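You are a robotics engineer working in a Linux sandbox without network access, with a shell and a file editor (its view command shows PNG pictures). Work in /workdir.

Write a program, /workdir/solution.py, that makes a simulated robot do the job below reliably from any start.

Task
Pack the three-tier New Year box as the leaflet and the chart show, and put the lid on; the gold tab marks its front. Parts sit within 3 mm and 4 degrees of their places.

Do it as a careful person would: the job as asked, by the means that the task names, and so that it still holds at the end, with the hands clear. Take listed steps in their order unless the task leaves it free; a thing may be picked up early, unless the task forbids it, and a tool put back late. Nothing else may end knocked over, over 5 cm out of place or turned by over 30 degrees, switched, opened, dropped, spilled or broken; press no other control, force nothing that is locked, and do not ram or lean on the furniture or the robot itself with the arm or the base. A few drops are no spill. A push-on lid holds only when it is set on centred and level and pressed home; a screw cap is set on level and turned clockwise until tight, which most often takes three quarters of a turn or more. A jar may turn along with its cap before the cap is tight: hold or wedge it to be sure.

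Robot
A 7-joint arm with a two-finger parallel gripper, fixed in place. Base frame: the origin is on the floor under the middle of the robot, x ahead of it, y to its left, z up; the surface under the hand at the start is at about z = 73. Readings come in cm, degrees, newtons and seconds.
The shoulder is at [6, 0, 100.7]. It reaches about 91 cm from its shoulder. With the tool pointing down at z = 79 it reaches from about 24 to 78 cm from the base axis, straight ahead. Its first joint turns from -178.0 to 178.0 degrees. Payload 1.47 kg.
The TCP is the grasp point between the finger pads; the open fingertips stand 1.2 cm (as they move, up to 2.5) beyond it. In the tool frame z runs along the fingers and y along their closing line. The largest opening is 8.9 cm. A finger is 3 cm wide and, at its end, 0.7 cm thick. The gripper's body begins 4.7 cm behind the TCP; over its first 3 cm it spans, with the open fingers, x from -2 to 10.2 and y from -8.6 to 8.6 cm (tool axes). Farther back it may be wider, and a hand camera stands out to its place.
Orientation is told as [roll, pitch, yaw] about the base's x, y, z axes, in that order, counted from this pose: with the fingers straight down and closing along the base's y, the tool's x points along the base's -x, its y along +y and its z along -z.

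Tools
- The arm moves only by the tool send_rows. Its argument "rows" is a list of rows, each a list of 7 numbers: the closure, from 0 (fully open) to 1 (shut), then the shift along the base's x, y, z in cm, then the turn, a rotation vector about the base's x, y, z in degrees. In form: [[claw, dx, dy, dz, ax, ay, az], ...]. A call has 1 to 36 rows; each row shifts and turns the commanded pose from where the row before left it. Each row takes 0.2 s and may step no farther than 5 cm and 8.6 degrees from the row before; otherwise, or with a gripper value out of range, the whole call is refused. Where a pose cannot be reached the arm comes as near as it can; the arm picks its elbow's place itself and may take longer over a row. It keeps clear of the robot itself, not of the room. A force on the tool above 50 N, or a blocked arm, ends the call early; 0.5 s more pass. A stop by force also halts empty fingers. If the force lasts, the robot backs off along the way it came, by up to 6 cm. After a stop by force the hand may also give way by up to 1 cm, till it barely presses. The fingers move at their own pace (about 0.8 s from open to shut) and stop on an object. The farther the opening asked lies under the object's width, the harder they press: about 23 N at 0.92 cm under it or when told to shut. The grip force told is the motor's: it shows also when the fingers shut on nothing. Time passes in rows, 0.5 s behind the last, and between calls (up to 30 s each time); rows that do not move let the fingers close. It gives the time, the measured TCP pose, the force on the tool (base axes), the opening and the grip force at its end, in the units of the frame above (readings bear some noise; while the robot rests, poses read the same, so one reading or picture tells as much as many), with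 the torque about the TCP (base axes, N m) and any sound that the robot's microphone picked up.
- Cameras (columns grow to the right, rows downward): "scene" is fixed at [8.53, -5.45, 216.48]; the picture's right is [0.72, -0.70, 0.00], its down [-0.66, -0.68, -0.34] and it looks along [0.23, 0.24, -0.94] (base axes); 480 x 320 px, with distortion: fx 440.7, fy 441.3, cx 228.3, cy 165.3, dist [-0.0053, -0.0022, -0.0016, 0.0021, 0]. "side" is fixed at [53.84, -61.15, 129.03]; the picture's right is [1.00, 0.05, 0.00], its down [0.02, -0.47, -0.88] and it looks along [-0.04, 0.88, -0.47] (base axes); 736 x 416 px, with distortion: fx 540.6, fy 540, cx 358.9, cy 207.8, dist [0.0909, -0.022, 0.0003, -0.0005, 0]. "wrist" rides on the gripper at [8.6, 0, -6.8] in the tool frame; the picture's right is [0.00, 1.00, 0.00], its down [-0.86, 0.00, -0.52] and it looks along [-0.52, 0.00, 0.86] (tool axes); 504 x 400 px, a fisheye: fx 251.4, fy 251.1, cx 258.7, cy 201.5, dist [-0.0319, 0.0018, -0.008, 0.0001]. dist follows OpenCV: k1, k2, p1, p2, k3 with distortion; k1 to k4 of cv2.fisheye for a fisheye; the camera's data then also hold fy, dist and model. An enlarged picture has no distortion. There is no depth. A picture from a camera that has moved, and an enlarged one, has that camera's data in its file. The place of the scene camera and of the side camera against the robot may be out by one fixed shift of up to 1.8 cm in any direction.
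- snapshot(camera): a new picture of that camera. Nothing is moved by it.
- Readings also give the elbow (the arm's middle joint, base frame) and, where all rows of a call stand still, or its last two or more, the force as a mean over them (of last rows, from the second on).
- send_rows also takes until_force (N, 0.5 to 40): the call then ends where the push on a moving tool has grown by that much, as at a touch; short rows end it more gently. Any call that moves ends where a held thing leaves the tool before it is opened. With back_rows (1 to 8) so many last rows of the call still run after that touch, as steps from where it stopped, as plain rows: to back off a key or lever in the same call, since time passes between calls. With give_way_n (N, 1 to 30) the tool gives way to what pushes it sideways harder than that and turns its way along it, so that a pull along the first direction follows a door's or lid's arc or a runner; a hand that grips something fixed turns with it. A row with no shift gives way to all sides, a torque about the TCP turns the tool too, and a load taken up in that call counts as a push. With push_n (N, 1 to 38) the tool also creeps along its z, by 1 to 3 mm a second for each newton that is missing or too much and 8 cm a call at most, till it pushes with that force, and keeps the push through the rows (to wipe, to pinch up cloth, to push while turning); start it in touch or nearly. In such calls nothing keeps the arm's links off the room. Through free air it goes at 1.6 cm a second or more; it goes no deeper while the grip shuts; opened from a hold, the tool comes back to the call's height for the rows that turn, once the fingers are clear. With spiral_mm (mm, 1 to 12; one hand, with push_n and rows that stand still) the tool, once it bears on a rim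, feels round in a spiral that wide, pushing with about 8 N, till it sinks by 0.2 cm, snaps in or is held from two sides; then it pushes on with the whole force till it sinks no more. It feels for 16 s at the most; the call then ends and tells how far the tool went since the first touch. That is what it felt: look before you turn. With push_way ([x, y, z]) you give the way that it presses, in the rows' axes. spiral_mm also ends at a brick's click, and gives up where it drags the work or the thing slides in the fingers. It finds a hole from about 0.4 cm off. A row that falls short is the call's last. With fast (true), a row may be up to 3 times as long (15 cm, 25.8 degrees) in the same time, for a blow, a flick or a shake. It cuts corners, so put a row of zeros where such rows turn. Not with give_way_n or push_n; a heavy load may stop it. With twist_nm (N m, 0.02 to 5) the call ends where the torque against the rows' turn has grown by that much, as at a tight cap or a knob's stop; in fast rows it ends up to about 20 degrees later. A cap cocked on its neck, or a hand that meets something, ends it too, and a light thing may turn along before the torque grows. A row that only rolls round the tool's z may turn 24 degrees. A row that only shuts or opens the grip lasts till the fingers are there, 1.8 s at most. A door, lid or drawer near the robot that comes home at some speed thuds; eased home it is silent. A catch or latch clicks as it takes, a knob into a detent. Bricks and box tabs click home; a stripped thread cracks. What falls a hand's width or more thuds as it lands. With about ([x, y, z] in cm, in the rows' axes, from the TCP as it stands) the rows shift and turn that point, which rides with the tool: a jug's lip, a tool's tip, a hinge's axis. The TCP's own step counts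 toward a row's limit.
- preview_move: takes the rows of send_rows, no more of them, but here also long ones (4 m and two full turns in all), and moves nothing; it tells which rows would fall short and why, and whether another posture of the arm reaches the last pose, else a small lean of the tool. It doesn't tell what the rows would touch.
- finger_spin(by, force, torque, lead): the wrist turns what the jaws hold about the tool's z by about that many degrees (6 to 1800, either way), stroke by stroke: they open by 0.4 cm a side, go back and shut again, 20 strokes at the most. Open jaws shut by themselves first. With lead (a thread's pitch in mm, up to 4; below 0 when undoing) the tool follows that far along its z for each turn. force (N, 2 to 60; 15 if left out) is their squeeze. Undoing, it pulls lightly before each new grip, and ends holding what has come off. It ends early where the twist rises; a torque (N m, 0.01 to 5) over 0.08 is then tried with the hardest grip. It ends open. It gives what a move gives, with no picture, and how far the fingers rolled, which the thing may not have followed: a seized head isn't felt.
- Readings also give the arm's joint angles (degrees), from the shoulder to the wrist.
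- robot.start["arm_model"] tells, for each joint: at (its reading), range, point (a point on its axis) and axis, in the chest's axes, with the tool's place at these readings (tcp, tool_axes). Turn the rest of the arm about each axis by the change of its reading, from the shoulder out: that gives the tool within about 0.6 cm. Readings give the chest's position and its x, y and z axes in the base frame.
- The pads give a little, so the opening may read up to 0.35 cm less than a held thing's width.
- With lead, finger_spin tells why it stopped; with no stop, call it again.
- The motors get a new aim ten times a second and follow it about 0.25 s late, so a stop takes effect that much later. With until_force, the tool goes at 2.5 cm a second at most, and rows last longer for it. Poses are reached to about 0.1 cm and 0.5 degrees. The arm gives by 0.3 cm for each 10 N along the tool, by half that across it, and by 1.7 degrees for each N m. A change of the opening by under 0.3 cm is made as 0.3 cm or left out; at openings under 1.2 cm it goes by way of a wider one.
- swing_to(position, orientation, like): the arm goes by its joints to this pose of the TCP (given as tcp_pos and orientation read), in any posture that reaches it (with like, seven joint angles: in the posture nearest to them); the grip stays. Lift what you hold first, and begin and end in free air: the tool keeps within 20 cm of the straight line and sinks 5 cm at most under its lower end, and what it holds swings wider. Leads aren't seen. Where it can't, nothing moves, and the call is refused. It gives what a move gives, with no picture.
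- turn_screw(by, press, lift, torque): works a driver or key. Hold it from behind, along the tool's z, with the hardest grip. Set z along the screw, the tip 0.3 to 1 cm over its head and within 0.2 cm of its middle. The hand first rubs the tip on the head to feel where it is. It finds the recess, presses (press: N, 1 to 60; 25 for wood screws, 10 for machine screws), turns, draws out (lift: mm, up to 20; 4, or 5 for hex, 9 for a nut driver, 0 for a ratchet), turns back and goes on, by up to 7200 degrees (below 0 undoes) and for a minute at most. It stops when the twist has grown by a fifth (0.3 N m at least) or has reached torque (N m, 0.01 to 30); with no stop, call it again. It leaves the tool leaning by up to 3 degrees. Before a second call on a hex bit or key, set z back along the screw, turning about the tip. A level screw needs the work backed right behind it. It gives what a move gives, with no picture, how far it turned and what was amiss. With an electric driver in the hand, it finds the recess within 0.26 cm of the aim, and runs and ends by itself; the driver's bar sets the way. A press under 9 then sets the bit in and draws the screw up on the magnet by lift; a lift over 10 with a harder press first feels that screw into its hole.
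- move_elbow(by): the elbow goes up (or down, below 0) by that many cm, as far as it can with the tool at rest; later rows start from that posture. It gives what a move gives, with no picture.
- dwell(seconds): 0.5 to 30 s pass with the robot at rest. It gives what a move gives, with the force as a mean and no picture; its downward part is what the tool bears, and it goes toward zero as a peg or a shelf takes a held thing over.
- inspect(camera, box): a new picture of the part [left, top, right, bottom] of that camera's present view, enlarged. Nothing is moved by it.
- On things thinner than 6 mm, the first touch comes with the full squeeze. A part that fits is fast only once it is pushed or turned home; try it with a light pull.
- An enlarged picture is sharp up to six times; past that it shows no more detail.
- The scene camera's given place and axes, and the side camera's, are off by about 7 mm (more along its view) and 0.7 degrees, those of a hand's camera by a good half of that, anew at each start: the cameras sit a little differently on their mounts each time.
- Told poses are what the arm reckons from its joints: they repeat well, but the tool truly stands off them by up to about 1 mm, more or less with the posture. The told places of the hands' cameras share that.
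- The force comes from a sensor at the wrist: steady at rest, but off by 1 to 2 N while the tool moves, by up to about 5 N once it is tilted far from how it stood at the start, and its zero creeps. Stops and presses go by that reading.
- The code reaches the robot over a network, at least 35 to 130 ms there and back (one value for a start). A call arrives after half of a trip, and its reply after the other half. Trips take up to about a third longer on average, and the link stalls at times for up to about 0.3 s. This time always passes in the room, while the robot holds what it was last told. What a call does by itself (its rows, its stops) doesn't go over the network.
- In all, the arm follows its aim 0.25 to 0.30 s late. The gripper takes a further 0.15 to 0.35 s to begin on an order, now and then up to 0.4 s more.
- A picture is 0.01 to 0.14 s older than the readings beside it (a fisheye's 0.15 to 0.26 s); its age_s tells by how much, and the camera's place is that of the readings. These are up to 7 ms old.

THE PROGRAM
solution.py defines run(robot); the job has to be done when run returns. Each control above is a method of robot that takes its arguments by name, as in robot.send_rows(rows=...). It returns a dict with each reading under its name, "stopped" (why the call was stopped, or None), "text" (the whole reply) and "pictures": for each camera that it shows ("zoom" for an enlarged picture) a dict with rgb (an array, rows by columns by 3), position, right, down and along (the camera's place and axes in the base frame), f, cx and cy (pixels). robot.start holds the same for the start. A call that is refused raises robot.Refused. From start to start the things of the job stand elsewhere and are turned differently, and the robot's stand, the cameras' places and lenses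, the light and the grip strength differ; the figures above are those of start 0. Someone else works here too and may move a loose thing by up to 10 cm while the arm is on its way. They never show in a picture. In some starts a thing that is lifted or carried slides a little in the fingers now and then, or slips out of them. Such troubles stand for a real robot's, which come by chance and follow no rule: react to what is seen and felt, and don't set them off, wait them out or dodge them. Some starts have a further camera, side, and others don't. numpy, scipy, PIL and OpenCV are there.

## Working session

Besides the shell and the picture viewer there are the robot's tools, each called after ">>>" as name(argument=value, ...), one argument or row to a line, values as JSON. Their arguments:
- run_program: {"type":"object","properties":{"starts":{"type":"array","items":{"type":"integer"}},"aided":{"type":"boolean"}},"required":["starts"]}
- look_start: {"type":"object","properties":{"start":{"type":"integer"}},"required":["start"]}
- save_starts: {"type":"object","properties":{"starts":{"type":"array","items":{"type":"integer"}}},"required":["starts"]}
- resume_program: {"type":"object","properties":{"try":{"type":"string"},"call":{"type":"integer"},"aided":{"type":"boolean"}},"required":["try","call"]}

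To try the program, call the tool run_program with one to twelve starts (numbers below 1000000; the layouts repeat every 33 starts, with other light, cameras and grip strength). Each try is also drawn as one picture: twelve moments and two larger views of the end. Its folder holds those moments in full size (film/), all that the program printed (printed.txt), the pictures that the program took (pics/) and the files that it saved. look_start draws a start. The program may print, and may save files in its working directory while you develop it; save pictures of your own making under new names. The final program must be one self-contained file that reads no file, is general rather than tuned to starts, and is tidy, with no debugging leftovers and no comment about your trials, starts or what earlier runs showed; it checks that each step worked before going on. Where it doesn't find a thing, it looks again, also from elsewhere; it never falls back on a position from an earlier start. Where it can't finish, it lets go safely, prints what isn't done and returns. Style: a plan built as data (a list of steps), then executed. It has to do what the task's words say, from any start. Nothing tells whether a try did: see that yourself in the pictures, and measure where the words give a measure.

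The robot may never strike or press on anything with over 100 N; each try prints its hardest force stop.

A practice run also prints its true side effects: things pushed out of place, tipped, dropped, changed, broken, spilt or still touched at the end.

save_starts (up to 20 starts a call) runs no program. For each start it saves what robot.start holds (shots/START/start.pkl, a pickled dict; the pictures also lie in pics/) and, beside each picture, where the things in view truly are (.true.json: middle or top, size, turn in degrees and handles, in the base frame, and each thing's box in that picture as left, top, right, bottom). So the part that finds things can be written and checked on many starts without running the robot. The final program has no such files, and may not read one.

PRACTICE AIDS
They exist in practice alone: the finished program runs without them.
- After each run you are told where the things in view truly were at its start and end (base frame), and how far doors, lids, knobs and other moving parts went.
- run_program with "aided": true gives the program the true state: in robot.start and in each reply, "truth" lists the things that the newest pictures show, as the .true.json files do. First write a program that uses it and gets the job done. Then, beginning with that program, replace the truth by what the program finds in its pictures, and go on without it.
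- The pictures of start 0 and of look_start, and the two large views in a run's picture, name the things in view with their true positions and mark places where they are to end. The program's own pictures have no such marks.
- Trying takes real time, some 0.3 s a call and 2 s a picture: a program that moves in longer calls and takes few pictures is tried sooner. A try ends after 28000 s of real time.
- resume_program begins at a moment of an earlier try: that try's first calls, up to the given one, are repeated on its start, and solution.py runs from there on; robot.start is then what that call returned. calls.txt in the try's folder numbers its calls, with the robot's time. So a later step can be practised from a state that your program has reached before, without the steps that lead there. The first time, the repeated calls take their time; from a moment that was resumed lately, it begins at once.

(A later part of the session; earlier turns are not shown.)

```bash
cd /workdir; wc -l src/*.py; cat src/00_head.py src/10_geometry.py src/20_arm.py src/30_camera.py
```

```text
    41 src/00_head.py
   134 src/10_geometry.py
    89 src/20_arm.py
   194 src/30_camera.py
   144 src/35_edges.py
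   150 src/37_search.py
   460 src/40_parts.py
   226 src/50_room.py
   189 src/60_hand.py
   218 src/70_finder.py
   292 src/80_packer.py
    48 src/90_plan.py
  2185 total
"""Packs the three-tier New Year box. Lengths are in cm, angles in degrees, forces in N."""
import contextlib
import copy
import itertools
import math
from dataclasses import dataclass, replace
from functools import cached_property

import cv2
import numpy as np
from scipy import ndimage
from scipy.optimize import least_squares, linear_sum_assignment
from scipy.spatial import ConvexHull
from scipy.spatial.transform import Rotation

TABLE = 73.0
SHOULDER = np.array([6.0, 0.0, 100.7])


class Trouble(Exception):
    """Something did not work, and may work at another go."""


class Stuck(Trouble):
    """The arm did not get to its goal."""


class HemmedIn(Trouble):
    """There is no room to get at a part."""


class Missing(Trouble):
    """A part was not found anywhere."""


class NotThere(Trouble):
    """A part is not where it was last seen."""


class Dropped(NotThere):
    """The held part has left the fingers."""
# ---------------------------------------------------------------- geometry

UP = np.array([0.0, 0.0, 1.0])
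FINGERS_DOWN = np.diag([1.0, -1.0, -1.0])


def wrap(angle, period=360.0):
    return (angle + period / 2) % period - period / 2


def toward(angle):
    return np.array([math.cos(math.radians(angle)), math.sin(math.radians(angle)), 0.0])


def bearing(vector):
    return math.degrees(math.atan2(vector[1], vector[0]))


def turn(vector):
    return Rotation.from_rotvec(np.array(vector, float), degrees=True).as_matrix()


def turn_of(matrix):
    return Rotation.from_matrix(matrix).as_rotvec(degrees=True)


def frame(position=(0, 0, 0), axes=None, yaw=0.0):
    pose = np.eye(4)
    pose[:3, :3] = turn(UP * yaw) if axes is None else axes
    pose[:3, 3] = position
    return pose


def carry(pose, points):
    return np.asarray(points, float) @ pose[:3, :3].T + pose[:3, 3]


def carry_all(poses, points):
    return points @ poses[:, :3, :3].transpose(0, 2, 1) + poses[:, None, :3, 3]


def shifted(pose, shift):
    return frame(pose[:3, 3] + shift, pose[:3, :3])


def raised(pose, height):
    return shifted(pose, UP * max(0.0, height - pose[2, 3]))


def turned(pose, yaw):
    return pose @ frame(yaw=yaw)


def nudged(pose, step):
    """The pose moved by a shift and a turn, both in its own axes."""
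    return pose @ frame(step[:3], turn(step[3:]))


def yaw_of(pose):
    return bearing(pose[:3, 0])


def tilt_of(pose):
    return math.degrees(math.acos(min(1.0, abs(pose[2, 2]))))


def levelled(pose, within):
    """The pose with its steepest axis set plumb, if that leans by less than so much."""
    axis = max(np.r_[pose[:3, :3].T, -pose[:3, :3].T], key=lambda axis: axis[2])
    lean = math.degrees(math.acos(min(1.0, axis[2])))
    return frame(pose[:3, 3], turn(lean_toward(bearing(axis), lean)) @ pose[:3, :3]) if lean < within else pose


def apart(a, b):
    return math.hypot(a[0] - b[0], a[1] - b[1])


def angle_between(a, b):
    return float(np.linalg.norm(turn_of(a[:3, :3].T @ b[:3, :3])))


def backed(hand, by):
    """A hand pose moved level, away from its camera's side."""
    return shifted(hand, -toward(heading_and_lean(hand)[0]) * by)


def hand_at(position, heading, lean=(0, 0, 0)):
    """A hand pose: its camera stands toward heading, and lean turns it from the vertical."""
    return frame(position, turn(lean) @ turn(UP * heading) @ FINGERS_DOWN)


def lean_toward(direction, angle):
    """The lean that swings the fingertips toward a direction."""
    return toward(direction - 90) * angle


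def heading_and_lean(hand):
    axis = np.cross(-UP, hand[:3, 2])
    lean = axis / max(np.linalg.norm(axis), 1e-9) * tilt_of(hand)
    return bearing(turn(-lean) @ hand[:3, 0]), lean


def ring(radius, height, step=15):
    return [toward(angle) * radius + UP * height for angle in range(0, 360, step)]


def corners(low, high):
    return np.array(list(itertools.product(*zip(low, high))), float)


def distance_to(body, points):
    """How far points lie from the footprint of a body, which is given by its corners."""
    middle, size, yaw = cv2.minAreaRect(np.float32(body[:, :2]))
    local = (points[..., :2] - middle) @ turn(UP * yaw)[:2, :2]
    return np.linalg.norm(np.maximum(np.abs(local) - np.divide(size, 2), 0), axis=-1)


def clearance(points, pose, blocks, most):
    """How near some points come to the blocks of a body at a pose; most, if they stay farther off."""
    local, blocks = carry(np.linalg.inv(pose), points), np.array(blocks, float)
    local = local[((local > blocks.min((0, 1)) - most) & (local < blocks.max((0, 1)) + most)).all(1)]
    beyond = np.abs(local[:, None] - blocks.mean(1)) - np.ptp(blocks, axis=1) / 2
    return np.linalg.norm(np.maximum(beyond, 0), axis=-1).min(initial=most)


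def skin(blocks, spacing=0.6):
    """Points all over the faces of some blocks."""
    points = []
    for low, high in blocks:
        grid = np.stack(np.meshgrid(*[np.linspace(a, b, 2 + int(abs(b - a) / spacing)) for a, b in zip(low, high)]), -1)
        outer = np.ones(grid.shape[:3], bool)
        outer[1:-1, 1:-1, 1:-1] = False
        points.append(grid[outer])
    return np.concatenate(points)
# ---------------------------------------------------------------- arm

WIDEST = 8.88
READ_AXES = np.diag([-1.0, 1.0, -1.0])


def azimuth(position):
    return bearing(np.asarray(position) - SHOULDER)


def polar(hand):
    """Azimuth, radius, height, wrist roll and lean of a hand pose, as seen from the shoulder."""
    heading, lean = heading_and_lean(hand)
    angle = azimuth(hand[:3, 3])
    return np.r_[angle, apart(hand[:3, 3], SHOULDER), hand[2, 3], wrap(angle - heading), turn(-UP * angle) @ lean]


def from_polar(state):
    angle, radius, height, roll = state[:4]
    position = SHOULDER * [1, 1, 0] + toward(angle) * radius + UP * height
    return hand_at(position, angle - roll, turn(UP * angle) @ state[4:])


class Arm:
    """Moves the hand and keeps its latest readings. Rows add to the commanded pose, which aim keeps track of."""

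    def __init__(self, robot):
        self.robot = robot
        self.claw = 0.0
        self.read(robot.start)

    def read(self, reply):
        axes = Rotation.from_euler("xyz", reply["orientation"], degrees=True).as_matrix()
        self.pose = self.aim = frame(reply["tcp_pos"], axes @ READ_AXES)
        self.gap = reply["finger_gap"]
        self.joints = reply["joint angles"]
        self.stopped = reply["stopped"]

    def follow(self, poses, rest=1, **options):
        """Goes through the poses, a row for each. Tells whether it got through unstopped."""
        rows, last = [], self.aim
        for pose in list(poses) + [poses[-1]] * rest:
            step = np.r_[pose[:3, 3] - last[:3, 3], turn_of(pose[:3, :3] @ last[:3, :3].T)]
            pieces = max(1, math.ceil(np.linalg.norm(step[:3]) / 4.9), math.ceil(np.linalg.norm(step[3:]) / 8.5))
            rows += [[self.claw] + [float(v) for v in step / pieces]] * pieces
            last = pose
        for first in range(0, len(rows), 36):
            self.read(self.robot.send_rows(rows=rows[first:first + 36], **options))
            if self.stopped:
                return False
        miss = np.linalg.inv(last) @ self.pose
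        self.aim = nudged(last, 0.25 * np.r_[miss[:3, 3].clip(-0.15, 0.15), turn_of(miss[:3, :3]).clip(-0.6, 0.6)])
        return True

    def line(self, goal, pace=3.0, start=None):
        """Poses on the straight way to the goal, pace apart."""
        start = self.pose if start is None else start
        shift, spin = goal[:3, 3] - start[:3, 3], turn_of(goal[:3, :3] @ start[:3, :3].T)
        count = max(1, math.ceil(np.linalg.norm(shift) / pace), math.ceil(np.linalg.norm(spin) / min(8.0, 5 * pace)))
        return [frame(start[:3, 3] + shift * k / count, turn(spin * k / count) @ start[:3, :3]) for k in range(1, count + 1)]

    def arc(self, goal, pace=4.0, start=None):
        """Poses on a way to the goal that keeps away from the shoulder, and the wrist off its stop."""
        start = self.pose if start is None else start
        a, b = polar(start), polar(goal)
        length = math.hypot(math.radians(b[0] - a[0]) * max(a[1], b[1]), *(b[1:3] - a[1:3]))
        spin = abs(b[0] - b[3] - a[0] + a[3]) + np.linalg.norm(b[4:] - a[4:])
        count, poses = max(1, math.ceil(length / pace), math.ceil(spin / 8.0)), []
        for share in np.arange(1, count + 1) / count:
            state, chord = a + (b - a) * share, start[:3, 3] + (goal[:3, 3] - start[:3, 3]) * share
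            state[:2] = azimuth(chord), max(apart(chord, SHOULDER), min(a[1], b[1], 45.0))
            poses.append(from_polar(state))
        return poses

    def set_opening(self, opening):
        """Sets the opening that the next rows ask for."""
        self.claw = float(np.clip(1 - opening / WIDEST, 0, 1))

    def move_fingers(self, opening):
        self.set_opening(opening)
        self.follow([self.aim], rest=0)

    def square_up(self):
        """Swings to a high pose with the elbow on top."""
        angle = float(np.clip(azimuth(self.pose[:3, 3]), -60, 85))
        pose = from_polar(np.r_[angle, 45, 105, 0, 0, 0, 0])
        orientation = Rotation.from_matrix(pose[:3, :3] @ READ_AXES).as_euler("xyz", degrees=True)
        self.read(self.robot.swing_to(position=pose[:3, 3].tolist(), orientation=orientation.tolist(),
                                      like=[angle, 0, 0, 105, 0, 75, 0]))
# ---------------------------------------------------------------- pictures


def fingertip(gap):
    """How far the fingertips stand beyond the TCP at an opening."""
    return float(np.interp(gap, [0.0, 2.0, 3.5, 4.9, 6.5, 7.8, WIDEST], [2.5, 2.48, 2.4, 2.25, 1.95, 1.6, 1.2]))


def finger_blocks(gap):
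    """Pad, back rib and links of each finger, as opposite corners in the hand's axes."""
    tip, half = fingertip(gap), gap / 2
    blocks = [((-1.6, half, tip - 4.1), (1.6, half + 0.7, tip)),
              ((-0.8, half + 0.7, tip - 4.4), (0.8, half + 1.4, tip - 0.85))]
    blocks += [((-1.7, half, -7.0), (1.7, min(half + out, 8.6), tip - back)) for out, back in ((2.3, 4.1), (3.4, 4.9), (4.3, 5.7), (5.2, 6.5))]
    return [(np.multiply(low, (1, side, 1)), np.multiply(high, (1, side, 1))) for low, high in blocks for side in (1, -1)]


class View:
    """A picture of the hand camera, with the place that it was taken from."""

    def __init__(self, picture, hand, gap, camera):
        self.rgb = picture["rgb"].astype(np.float32)
        self.focus = np.array([picture["f"], picture.get("fy", picture["f"])])
        self.middle = np.array([picture["cx"], picture["cy"]])
        self.bend = picture["dist"] if picture.get("model") == "fisheye" else None
        self.axes = hand[:3, :3].T @ np.c_[picture["right"], picture["down"], picture["along"]]
        self.hand, self.gap, self.camera = hand, gap, camera
        self.clear = self.outside_hand()

    @property
    def pose(self):
        return self.hand @ frame(self.camera.seat + self.camera.error[:3], turn(self.camera.error[3:]) @ self.axes)

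    @property
    def eye(self):
        return self.pose[:3, 3]

    def bent(self, angle):
        return angle * np.polyval(np.r_[self.bend[::-1], 1.0], angle ** 2)

    def project(self, points):
        pose = self.pose
        local = (np.asarray(points, float) - pose[:3, 3]) @ pose[:3, :3]
        if self.bend is None:
            return local[..., :2] / np.maximum(local[..., 2:], 0.3) * self.focus + self.middle
        across = np.maximum(np.linalg.norm(local[..., :2], axis=-1, keepdims=True), 1e-9)
        angle = np.minimum(np.arctan2(across, local[..., 2:]), 1.3)
        return local[..., :2] / across * self.bent(angle) * self.focus + self.middle

    def rays(self):
        """The direction in which each pixel looks."""
        offsets = (np.dstack(np.indices(self.rgb.shape[:2])[::-1]) - self.middle) / self.focus
        across, angles = np.linalg.norm(offsets, axis=-1, keepdims=True) + 1e-9, np.linspace(0, 1.3, 131)
        angle = np.arctan(across) if self.bend is None else np.interp(across, self.bent(angles), angles)
        return np.dstack([offsets / across * np.sin(angle), np.cos(angle)]) @ self.pose[:3, :3].T

    def outline(self, points):
        """The pixels that a convex body covers."""
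        mask = np.zeros(self.rgb.shape[:2], np.uint8)
        hull = cv2.convexHull(np.clip(self.project(points), -3000, 3000).round().astype(np.int32))
        return cv2.fillConvexPoly(mask, hull, 1) > 0

    def outside_hand(self):
        """The pixels that show the room, not the hand or the lens's dark edge."""
        clear = np.ones(self.rgb.shape[:2], bool)
        for low, high in finger_blocks(self.gap):
            low, high = np.minimum(low, high) - 0.25, np.maximum(low, high) + 0.25
            clear &= ~self.outline(carry(self.hand, corners(low, high)))
        if self.bend is not None:
            rows, columns = np.indices(clear.shape)
            clear &= (np.hypot(columns - self.middle[0], rows - self.middle[1]) < 0.93 * self.focus[0]) & (rows < 360)
        return clear

    def without(self, points):
        """This view less the pixels that a convex body covers."""
        view = copy.copy(self)
        view.clear = self.clear & ~self.outline(points)
        return view

    def distances(self, parts):
        """For each pixel, how far its ray runs to the first block of some parts."""
        rays, nearest = self.rays(), np.full(self.clear.shape, np.inf)
        for part in parts:
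            for block in np.array(part.blocks, float):
                covered = self.outline(carry(part.pose, corners(*block)))
                ends = (block[:, None] - carry(np.linalg.inv(part.pose), self.eye)) / (rays[covered] @ part.pose[:3, :3] + 1e-9)
                nearest[covered] = np.minimum(nearest[covered], ends.min(0).max(-1))
        return nearest

    def read(self, pixels, layer):
        shape = pixels.shape[:-1]
        pixels = pixels.reshape(-1, shape[-1], 2).astype(np.float32)
        values = cv2.remap(layer, pixels[..., 0], pixels[..., 1], cv2.INTER_LINEAR)
        return values.reshape(shape + layer.shape[2:])

    def logs(self, points):
        """The log colours that this view shows at some points."""
        return np.log(self.read(self.project(points), self.rgb) + 10)


class Camera:
    """The hand camera and what is known of its seat on the hand."""

    def __init__(self, robot, arm):
        self.robot, self.arm = robot, arm
        picture = robot.start["pictures"]["wrist"]
        self.seat = carry(np.linalg.inv(arm.pose), picture["position"])
        self.error = np.zeros(6)
        self.first = View(picture, arm.pose, arm.gap, self)

    def wide(self):
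        return View(self.robot.snapshot(camera="wrist")["pictures"]["wrist"], self.arm.pose, self.arm.gap, self)

    def close(self, points):
        """An enlarged picture round the points, or a plain one where that shows them larger."""
        in_hand = carry(np.linalg.inv(self.arm.pose), points)
        pixels = self.first.project(carry(self.first.hand, in_hand))
        limits = np.array(self.first.rgb.shape[1::-1])
        half = np.clip(np.ptp(pixels, axis=0).max() / 2, 40, limits.min() / 2 - 1)
        middle = np.clip((pixels.min(0) + pixels.max(0)) / 2, half, limits - half - 1)
        box = [int(v) for v in np.r_[middle - half, middle + half]]
        picture = self.robot.inspect(camera="wrist", box=box)["pictures"]["zoom"] if half < 160 else {"f": 0}
        return View(picture, self.arm.pose, self.arm.gap, self) if picture["f"] > self.first.focus[0] else self.wide()


class Sheet:
    """A square of a plane, in cells, that pictures are laid out on."""

    def __init__(self, pose, half, cell):
        steps = np.arange(-round(half / cell), round(half / cell) + 1) * cell
        x, y = np.meshgrid(steps, steps)
        self.cell, self.points = cell, carry(pose, np.stack([x, y, 0 * x], -1))
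        self.pose, self.half = pose, steps[-1]

    def distance_from(self, position):
        return np.linalg.norm(self.points[..., :2] - position[:2], axis=-1)

    def laid_out(self, views):
        """The log colours of the views on this sheet, each cell mostly from the view that looks straightest at it."""
        total, weights = np.zeros(self.points.shape), np.zeros(self.points.shape[:2])
        for view in views:
            pixels, rays = view.project(self.points), self.points - view.eye
            inside = view.read(pixels, cv2.distanceTransform(view.clear.astype(np.uint8), cv2.DIST_L2, 3))
            weight = (np.abs(rays @ self.pose[:3, 2]) / np.linalg.norm(rays, axis=-1)) ** 24 * np.minimum(inside / 8, 1)
            total += weight[..., None] * np.log(view.read(pixels, view.rgb) + 10)
            weights += weight
        unseen = weights < 1e-12
        nearest = tuple(ndimage.distance_transform_edt(unseen, return_distances=False, return_indices=True))
        return (total / np.maximum(weights, 1e-12)[..., None]).astype(np.float32)[nearest]

    def best_places(self, layers, stencil, yaws, allowed, count=1, spacing=4.0):
        """Scores and poses of the allowed places where a stencil matches the layers best."""
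        grid = Sheet(frame(), min(11.0, self.half), self.cell).points
        scores = []
        for yaw in yaws:
            local = grid @ turn(UP * yaw)
            weights = stencil(local[..., 0], local[..., 1])
            scores.append(sum(filtered(layer, weight) for layer, weight in zip(layers, weights)))
        best, places = np.where(allowed, np.max(scores, axis=0), -np.inf), []
        for _ in range(count):
            row, column = np.unravel_index(best.argmax(), best.shape)
            yaw = yaws[int(np.argmax([score[row, column] for score in scores]))]
            places.append((float(best[row, column]), frame(self.points[row, column], self.pose[:3, :3] @ turn(UP * yaw))))
            best[self.distance_from(self.points[row, column]) < spacing] = -np.inf
        return places


def filtered(layer, weights):
    return cv2.filter2D(layer, -1, np.float32(weights))


def mean_over(region):
    return region / region.sum()


def redness(logs):
    return logs[..., 0] - logs[..., 1]


def yellowness(logs):
    return logs[..., 1] - logs[..., 2]


def tones(logs):
    return np.stack([logs[..., 1], redness(logs), yellowness(logs)], -1)


def slopes(logs, cell, blur):
    """The colour gradient's strength (0 to 1) and its direction, as cosine and sine of twice the angle."""
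    smooth = tones(cv2.GaussianBlur(logs, (0, 0), blur / cell)) * np.float32([1.0, 1.5, 1.5])
    down, right = np.gradient(smooth, cell, axis=(0, 1))
    energy = (right ** 2 + down ** 2).sum(-1)
    parts = energy, (right ** 2 - down ** 2).sum(-1), 2 * (right * down).sum(-1)
    return [np.float32(part / (energy + 0.004 / blur ** 2)) for part in parts]
```

```bash
cd /workdir; cat src/35_edges.py src/37_search.py
```

```text
# ---------------------------------------------------------------- fitting edges

RED, PALE, GOLD = (1.0, -1.0, 0.0), (0.3, 0.5, 0.2), (0.5, 0.5, -1.0)


@dataclass
class Edge:
    """Points of an edge; the colour mix `rising` grows along `across`, or any colour changes there if it is None."""
    points: np.ndarray
    along: np.ndarray
    across: np.ndarray
    rising: tuple = None


def straight(start, end, across, rising, spacing=0.35):
    count = max(3, round(np.linalg.norm(np.subtract(end, start)) / spacing))
    along = np.subtract(end, start) / np.linalg.norm(np.subtract(end, start))
    return Edge(np.linspace(start, end, count), np.tile(along, (count, 1)), np.tile(across, (count, 1)), rising)


def circle(radius, height, rising, angles=np.arange(0, 360, 6)):
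    out = np.array([toward(angle) for angle in angles])
    return Edge(out * radius + UP * height, np.cross(UP, out), -out, rising)


def square(half, height, rising, inward=True):
    sides = [(toward(angle), toward(angle + 90)) for angle in (0, 90, 180, 270)]
    return [straight(out * half + UP * height - side * (half - 0.4), out * half + UP * height + side * (half - 0.4),
                     -out if inward else out, rising) for out, side in sides]


def silhouette(eye, middles, radii, bearings, rising):
    """For each ball, the point of its outline that lies toward a bearing."""
    rays = (eye - middles) / np.linalg.norm(eye - middles, axis=1, keepdims=True)
    along = np.cross(rays, [toward(angle) for angle in bearings])
    along /= np.linalg.norm(along, axis=1, keepdims=True)
    out = np.cross(along, rays)
    return Edge(middles + out * radii[:, None], along, -out, rising)


@dataclass
class Marks:
    """Where one view shows the edge points of a part."""
    view: View
    points: np.ndarray
    pixels: np.ndarray
    normals: np.ndarray
    spread: np.ndarray
    looked_for: int

    def misses(self, pose):
        return ((self.view.project(carry(pose, self.points)) - self.pixels) * self.normals).sum(1) / self.spread


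def trace(view, pose, edge, reach, slack):
    """Looks across an edge, up to reach each way, for the step in the picture."""
    points = carry(pose, edge.points)
    pixels = view.project(points)
    along, across = (view.project(points + 0.02 * way @ pose[:3, :3].T) - pixels for way in (edge.along, edge.across))
    along /= np.maximum(np.linalg.norm(along, axis=1, keepdims=True), 1e-9)
    normals = along[:, ::-1] * [1, -1]
    normals *= np.where((normals * across).sum(1) < 0, -1, 1)[:, None]
    scale = view.focus[0] / np.linalg.norm(points - view.eye, axis=1)
    span = np.maximum(reach * scale, 2.0)
    steps = np.arange(-math.ceil(span.max()) - 4, math.ceil(span.max()) + 4.1, 0.5)
    lines = pixels[:, None] + normals[:, None] * steps[:, None]
    sideways = along[:, None] * np.clip(0.06 * scale, 0.7, 3.0)[:, None, None]
    colours = np.mean([view.read(lines + sideways * k, view.rgb) for k in (-1, -0.5, 0, 0.5, 1)], axis=0)
    change = 2 * ndimage.gaussian_filter1d(colours, 1.8, axis=1, order=1, mode="nearest")
    change = np.linalg.norm(change, axis=-1) / 1.7 if edge.rising is None else change @ edge.rising
    peaks = (change > np.roll(change, 1, 1)) & (change >= np.roll(change, -1, 1)) & (np.abs(steps) <= span[:, None])
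    best = np.where(peaks, change * np.exp(-0.5 * (steps / span[:, None]) ** 2), 0).argmax(1).clip(1, len(steps) - 2)
    rows = np.arange(len(points))
    before, peak, after = (change[rows, best + k] for k in (-1, 0, 1))
    offset = steps[best] + 0.25 * (after - before) / np.maximum(2 * peak - before - after, 1e-6)
    found = pixels + normals * offset[:, None]
    clear = view.clear.astype(np.float32)
    shown = view.read(pixels[None], clear)[0] > 0.99
    good = shown & peaks[rows, best] & (peak > 1.5) & (view.read(found[None], clear)[0] > 0.99)
    spread = np.hypot(0.3 + 2.0 / np.maximum(peak, 1.5), slack * scale)
    return edge.points[good], found[good], normals[good], spread[good], int(shown.sum())


def marks(view, part, pose, reach):
    eye = carry(np.linalg.inv(pose), view.eye)
    *columns, looked_for = zip(*(trace(view, pose, edge, reach, part.slack) for edge in part.edges(eye)))
    return Marks(view, *(np.concatenate(column) for column in columns), sum(looked_for))


def softened(misses, scale):
    """Residuals whose squares sum to a loss that lets outliers go."""
    return np.sign(misses) * scale * np.sqrt(np.log1p((misses / scale) ** 2))


def support_of(found, pose):
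    return sum((np.abs(m.misses(pose)) < 2).sum() for m in found) / max(30, sum(m.looked_for for m in found))


def fit(part, views, guess, freedom, reaches=(0.6, 0.3, 0.15, 0.08)):
    """The pose near a guess at which the part's edges lie on the pictures, and the share of them that do.

    freedom tells how far the guess may be out, in shift and turn along its own axes."""
    freedom = np.asarray(freedom, float)
    free, step = freedom > 0, np.zeros(6)

    def posed(values):
        step[free] = values * freedom[free]
        return nudged(guess, step)

    values = np.zeros(free.sum())
    for reach in reaches:
        found = [marks(view, part, posed(values), reach) for view in views]
        values = least_squares(
            lambda v: np.concatenate([softened(m.misses(posed(v)), 1.0 + 8 * reach) for m in found] + [3 * v]),
            values, max_nfev=12).x
    return posed(values), support_of(found, posed(values))


def best_of(fits):
    return max(fits, key=lambda found: found[1])


def calibrate(camera, part, views):
    """Finds the camera's true seat, and with it the place of a level part whose height is known. Gives the support."""
    guess, slack, results = part.pose, np.array([2.0, 2.0, 5.0, 0.4, 0.4, 0.4, 0.6, 0.6, 0.6]), []

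    def misses(trial, found, scale):
        x, y, yaw, *error = trial * slack
        camera.error, part.pose = np.array(error), nudged(guess, [x, y, 0, 0, 0, yaw])
        return np.concatenate([softened(m.misses(part.pose), scale) for m in found] + [3 * trial])

    for box, seat in itertools.product([0 * UP] + ring(0.7, 0, 60), [0 * UP] + ring(0.6, 0, 90)):
        values, found = np.r_[box, seat, 0, 0, 0] / slack, []
        for reach in (0.9, 0.5, 0.25, 0.12, 0.08):
            misses(values, [], 1.0)
            found = [marks(view, part, part.pose, reach) for view in views]
            values = least_squares(misses, values, args=(found, 1.0 + 8 * reach), max_nfev=15).x
        misses(values, [], 1.0)
        results.append((values, support_of(found, part.pose)))
        if results[-1][1] > 0.9:
            break
    values, support = best_of(results)
    misses(values, [], 1.0)
    return support
# ---------------------------------------------------------------- searching in any attitude


UNSEEN = 0.3      # what a hidden point counts for
LOPSIDED = 0.6    # what is taken off where only one side of an outline shows
DOUBTLESS = 0.39  # the score from which a search need not go on


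class Shape:
    """A convex body: points along its edges, each with the two faces that meet there, and spots of known colour.

    A spot is a point, the way it faces, and its tones against the wood's."""
    slack = 0.03

    def __init__(self, vertices, spots, spread):
        hull, rows = ConvexHull(vertices), []
        for (face, corner), other in np.ndenumerate(hull.neighbors):
            ends = hull.points[np.delete(hull.simplices[face], corner)]
            first, second = hull.equations[[face, other], :3]
            if face < other and first @ second < 0.999:
                length = np.linalg.norm(ends[1] - ends[0])
                count = math.ceil(length / 0.7)
                rows += [(ends[0] + (ends[1] - ends[0]) * (k + 0.5) / count, (ends[1] - ends[0]) / length, first, second)
                         for k in range(count)]
        self.points, self.along, *self.faces = np.moveaxis(np.array(rows), 1, 0)
        self.sharp = (self.faces[0] * self.faces[1]).sum(1) < 0.8
        self.spots, self.facing, self.tones = np.moveaxis(np.array(spots, float), 1, 0)
        self.spread = spread

    def shown(self, eyes):
        """Which points lie on the outline or on a sharp edge in sight, for each eye."""
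        first, second = (eyes @ normals.T > (self.points * normals).sum(1) for normals in self.faces)
        return (first != second) | (self.sharp & first)

    def edges(self, eye):
        shown = self.shown(eye)
        return [Edge(self.points[shown], self.along[shown], -sum(self.faces)[shown])]


def wood_tones(view):
    """The tones of the well-lit table in a wide picture."""
    seen = tones(np.log(view.rgb + 10))[view.clear]
    seen = seen[(seen[:, 1] < 0.5) & (seen[:, 2] > 0.15)]
    return np.median(seen[seen[:, 0] >= np.median(seen[:, 0])], axis=0)


class Evidence:
    """The edges and tones that a view shows, and what it can't show behind some known parts.

    The edges of those parts count for half. All edges are blurred so as to tell of near misses."""

    def __init__(self, view, middle, wood, parts):
        logs = np.log(view.rgb + 10)
        self.view, self.cell = view, np.linalg.norm(view.eye - middle) / view.focus[0]
        distances = view.distances(parts)
        self.sight = np.where(view.clear, distances + 0.4, 0)
        clear = ndimage.binary_erosion(view.clear)[..., None]
        self.tones = np.where(clear, tones(cv2.blur(logs, (5, 5))) - wood, 9)
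        creases = ndimage.maximum_filter(np.abs(ndimage.laplace(1 / distances)) > 0.005 / view.focus[0], round(0.4 / self.cell) | 1)
        self.sharp = self.edges = np.dstack(slopes(logs, self.cell, 0.07)[1:]) * clear * (1 - 0.5 * creases[..., None])

    def blur(self, by):
        edges = cv2.GaussianBlur(self.sharp, (0, 0), by / self.cell) @ (1, 1j) * (1 + by / 0.15)
        self.edges = np.pad((edges / np.maximum(np.abs(edges), 1))[1:-1, 1:-1], 1)

    def sighted(self, points):
        """The pixels of some points as complex numbers, their cells, and whether they are in sight."""
        pixels = self.view.project(points)
        columns, rows = np.moveaxis(pixels.round().astype(int).clip(0, np.array(self.sight.shape[::-1]) - 1), -1, 0)
        return pixels @ (1, 1j), (rows, columns), np.linalg.norm(points - self.view.eye, axis=-1) < self.sight[rows, columns]

    def along(self, starts, ends):
        """The pixels and directions of some short strokes, and how well edges run along them (nan where hidden)."""
        pixels, cells, in_sight = self.sighted(starts)
        ways = self.view.project(ends) @ (1, 1j) - pixels + 1e-9
        ways /= np.abs(ways)
        return pixels, ways, np.where(in_sight, -(self.edges[cells] / ways ** 2).real, np.nan)

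    def scores(self, shape, poses, every, strokes, stale):
        """How well each of many poses lays a shape on the picture, going by strokes at every so many of its points.

        stale tells how much of the edge at each stroke was there before."""
        eyes = np.einsum("nij,ni->nj", poses[:, :3, :3], self.view.eye - poses[:, :3, 3])
        shown = shape.shown(eyes)[:, ::every] + 1e-6
        pixels, ways, edges = self.along(*strokes)
        edges = np.nan_to_num(edges - np.clip(edges, 0, stale), nan=UNSEEN)
        outward = 1j * ways * np.sign(((pixels - np.average(pixels, 1, shown)[:, None]) / ways).imag)
        mean = np.average(edges, 1, shown)
        lopsided = np.abs(np.average((edges - mean[:, None]) * outward, 1, shown))
        _, cells, in_sight = self.sighted(carry_all(poses, shape.spots))
        facing = np.maximum(eyes @ shape.facing.T / np.linalg.norm(eyes, axis=1, keepdims=True), 0) + 1e-6
        like = np.where(in_sight, np.exp(-(((self.tones[cells] - shape.tones) / shape.spread) ** 2).sum(-1)), UNSEEN)
        return (mean - LOPSIDED * lopsided) * (0.1 + 0.9 * np.average(like, 1, facing))


class Relief:
    """How high some parts stand round a place: the firm ones drawn a little thinner, and all a little thicker."""

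    def __init__(self, parts, place):
        self.sheet = Sheet(frame((*place[:2], TABLE)), 30, 0.15)
        self.thin = ndimage.minimum_filter(self.heights([part for part in parts if not part.perches]), 5)
        self.thick = ndimage.maximum_filter(self.heights(parts), 5)

    def heights(self, parts):
        bodies = [carry(part.pose, corners(*block)) for part in parts for block in part.blocks]
        tops = [np.where(distance_to(body, self.sheet.points) > 0, TABLE, body[:, 2].max()) for body in bodies]
        return np.max(tops + [self.sheet.points[..., 2]], axis=0)

    def misfit(self, points):
        """For each set of points, how far it sinks into the relief, and how far its lower half is from resting on it."""
        cells = ((points - self.sheet.points[0, 0]) / self.sheet.cell).round().astype(int).clip(0, len(self.thin) - 1)
        gaps = points[..., 2] - np.array([heights[cells[..., 1], cells[..., 0]] for heights in (self.thin, self.thick)])
        lower = points[..., 2] < points[..., 2].mean(1, keepdims=True) + 0.3
        return -gaps[0].min(1), np.where(lower, np.abs(gaps - 0.35), np.inf).min((0, 2)) - 0.75


def jiggled(poses, shift, angle, random):
    """Poses shifted and turned at random by about so much."""
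    poses = poses.copy()
    poses[:, :3, :3] = turn(random.normal(0, angle, (len(poses), 3))) @ poses[:, :3, :3]
    poses[:, :3, 3] += random.normal(0, shift, (len(poses), 3))
    return poses


def likeliest(shape, poses, evidence, earlier, relief, random):
    """Breeds many poses toward the evidence. Gives the best and its score (0 to 1).

    Edges that the earlier evidence has too don't count, and a pose has to rest on the relief."""
    size = np.linalg.norm(np.ptp(shape.points, axis=0)) / 2

    def rated(poses, every, blur):
        if len(poses) > 5000:
            return np.concatenate([rated(chunk, every, blur) for chunk in np.array_split(poses, 1 + len(poses) // 3000)])
        strokes = [carry_all(poses, points[::every]) for points in (shape.points, shape.points + 0.05 * shape.along)]
        sunk, afloat = relief.misfit(carry_all(poses, shape.points[::min(every, 2)]))
        stale = sum(1.3 / len(earlier) * np.fmax(one.along(*strokes)[2], 0) for one in earlier)
        scores = np.mean([one.scores(shape, poses, every, strokes, stale) for one in evidence], axis=0)
        return scores - 0.5 * np.maximum(sunk - 0.25, 0) - 0.3 * np.maximum(afloat - 3 * (blur - 0.06), 0)

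    for keep, blur, every in ((5000, 0.4, 7), (2000, 0.35, 3), (800, 0.25, 2), (300, 0.18, 2), (100, 0.12, 1), (30, 0.06, 1)):
        for one in evidence + earlier:
            one.blur(blur if one in evidence else max(blur, 0.12))
        scores = rated(poses, every, blur)
        order = np.argsort(-scores)[:keep]
        poses, scores = poses[order], scores[order]
        for boldness in (3, 1, 1, 0.5) * 5:
            trials = jiggled(poses, 0.6 * blur, 60 * boldness * blur / size, random)
            new = rated(trials, every, blur)
            poses, scores = np.where((new > scores)[:, None, None], trials, poses), np.maximum(new, scores)
    return poses[scores.argmax()], scores.max()
```

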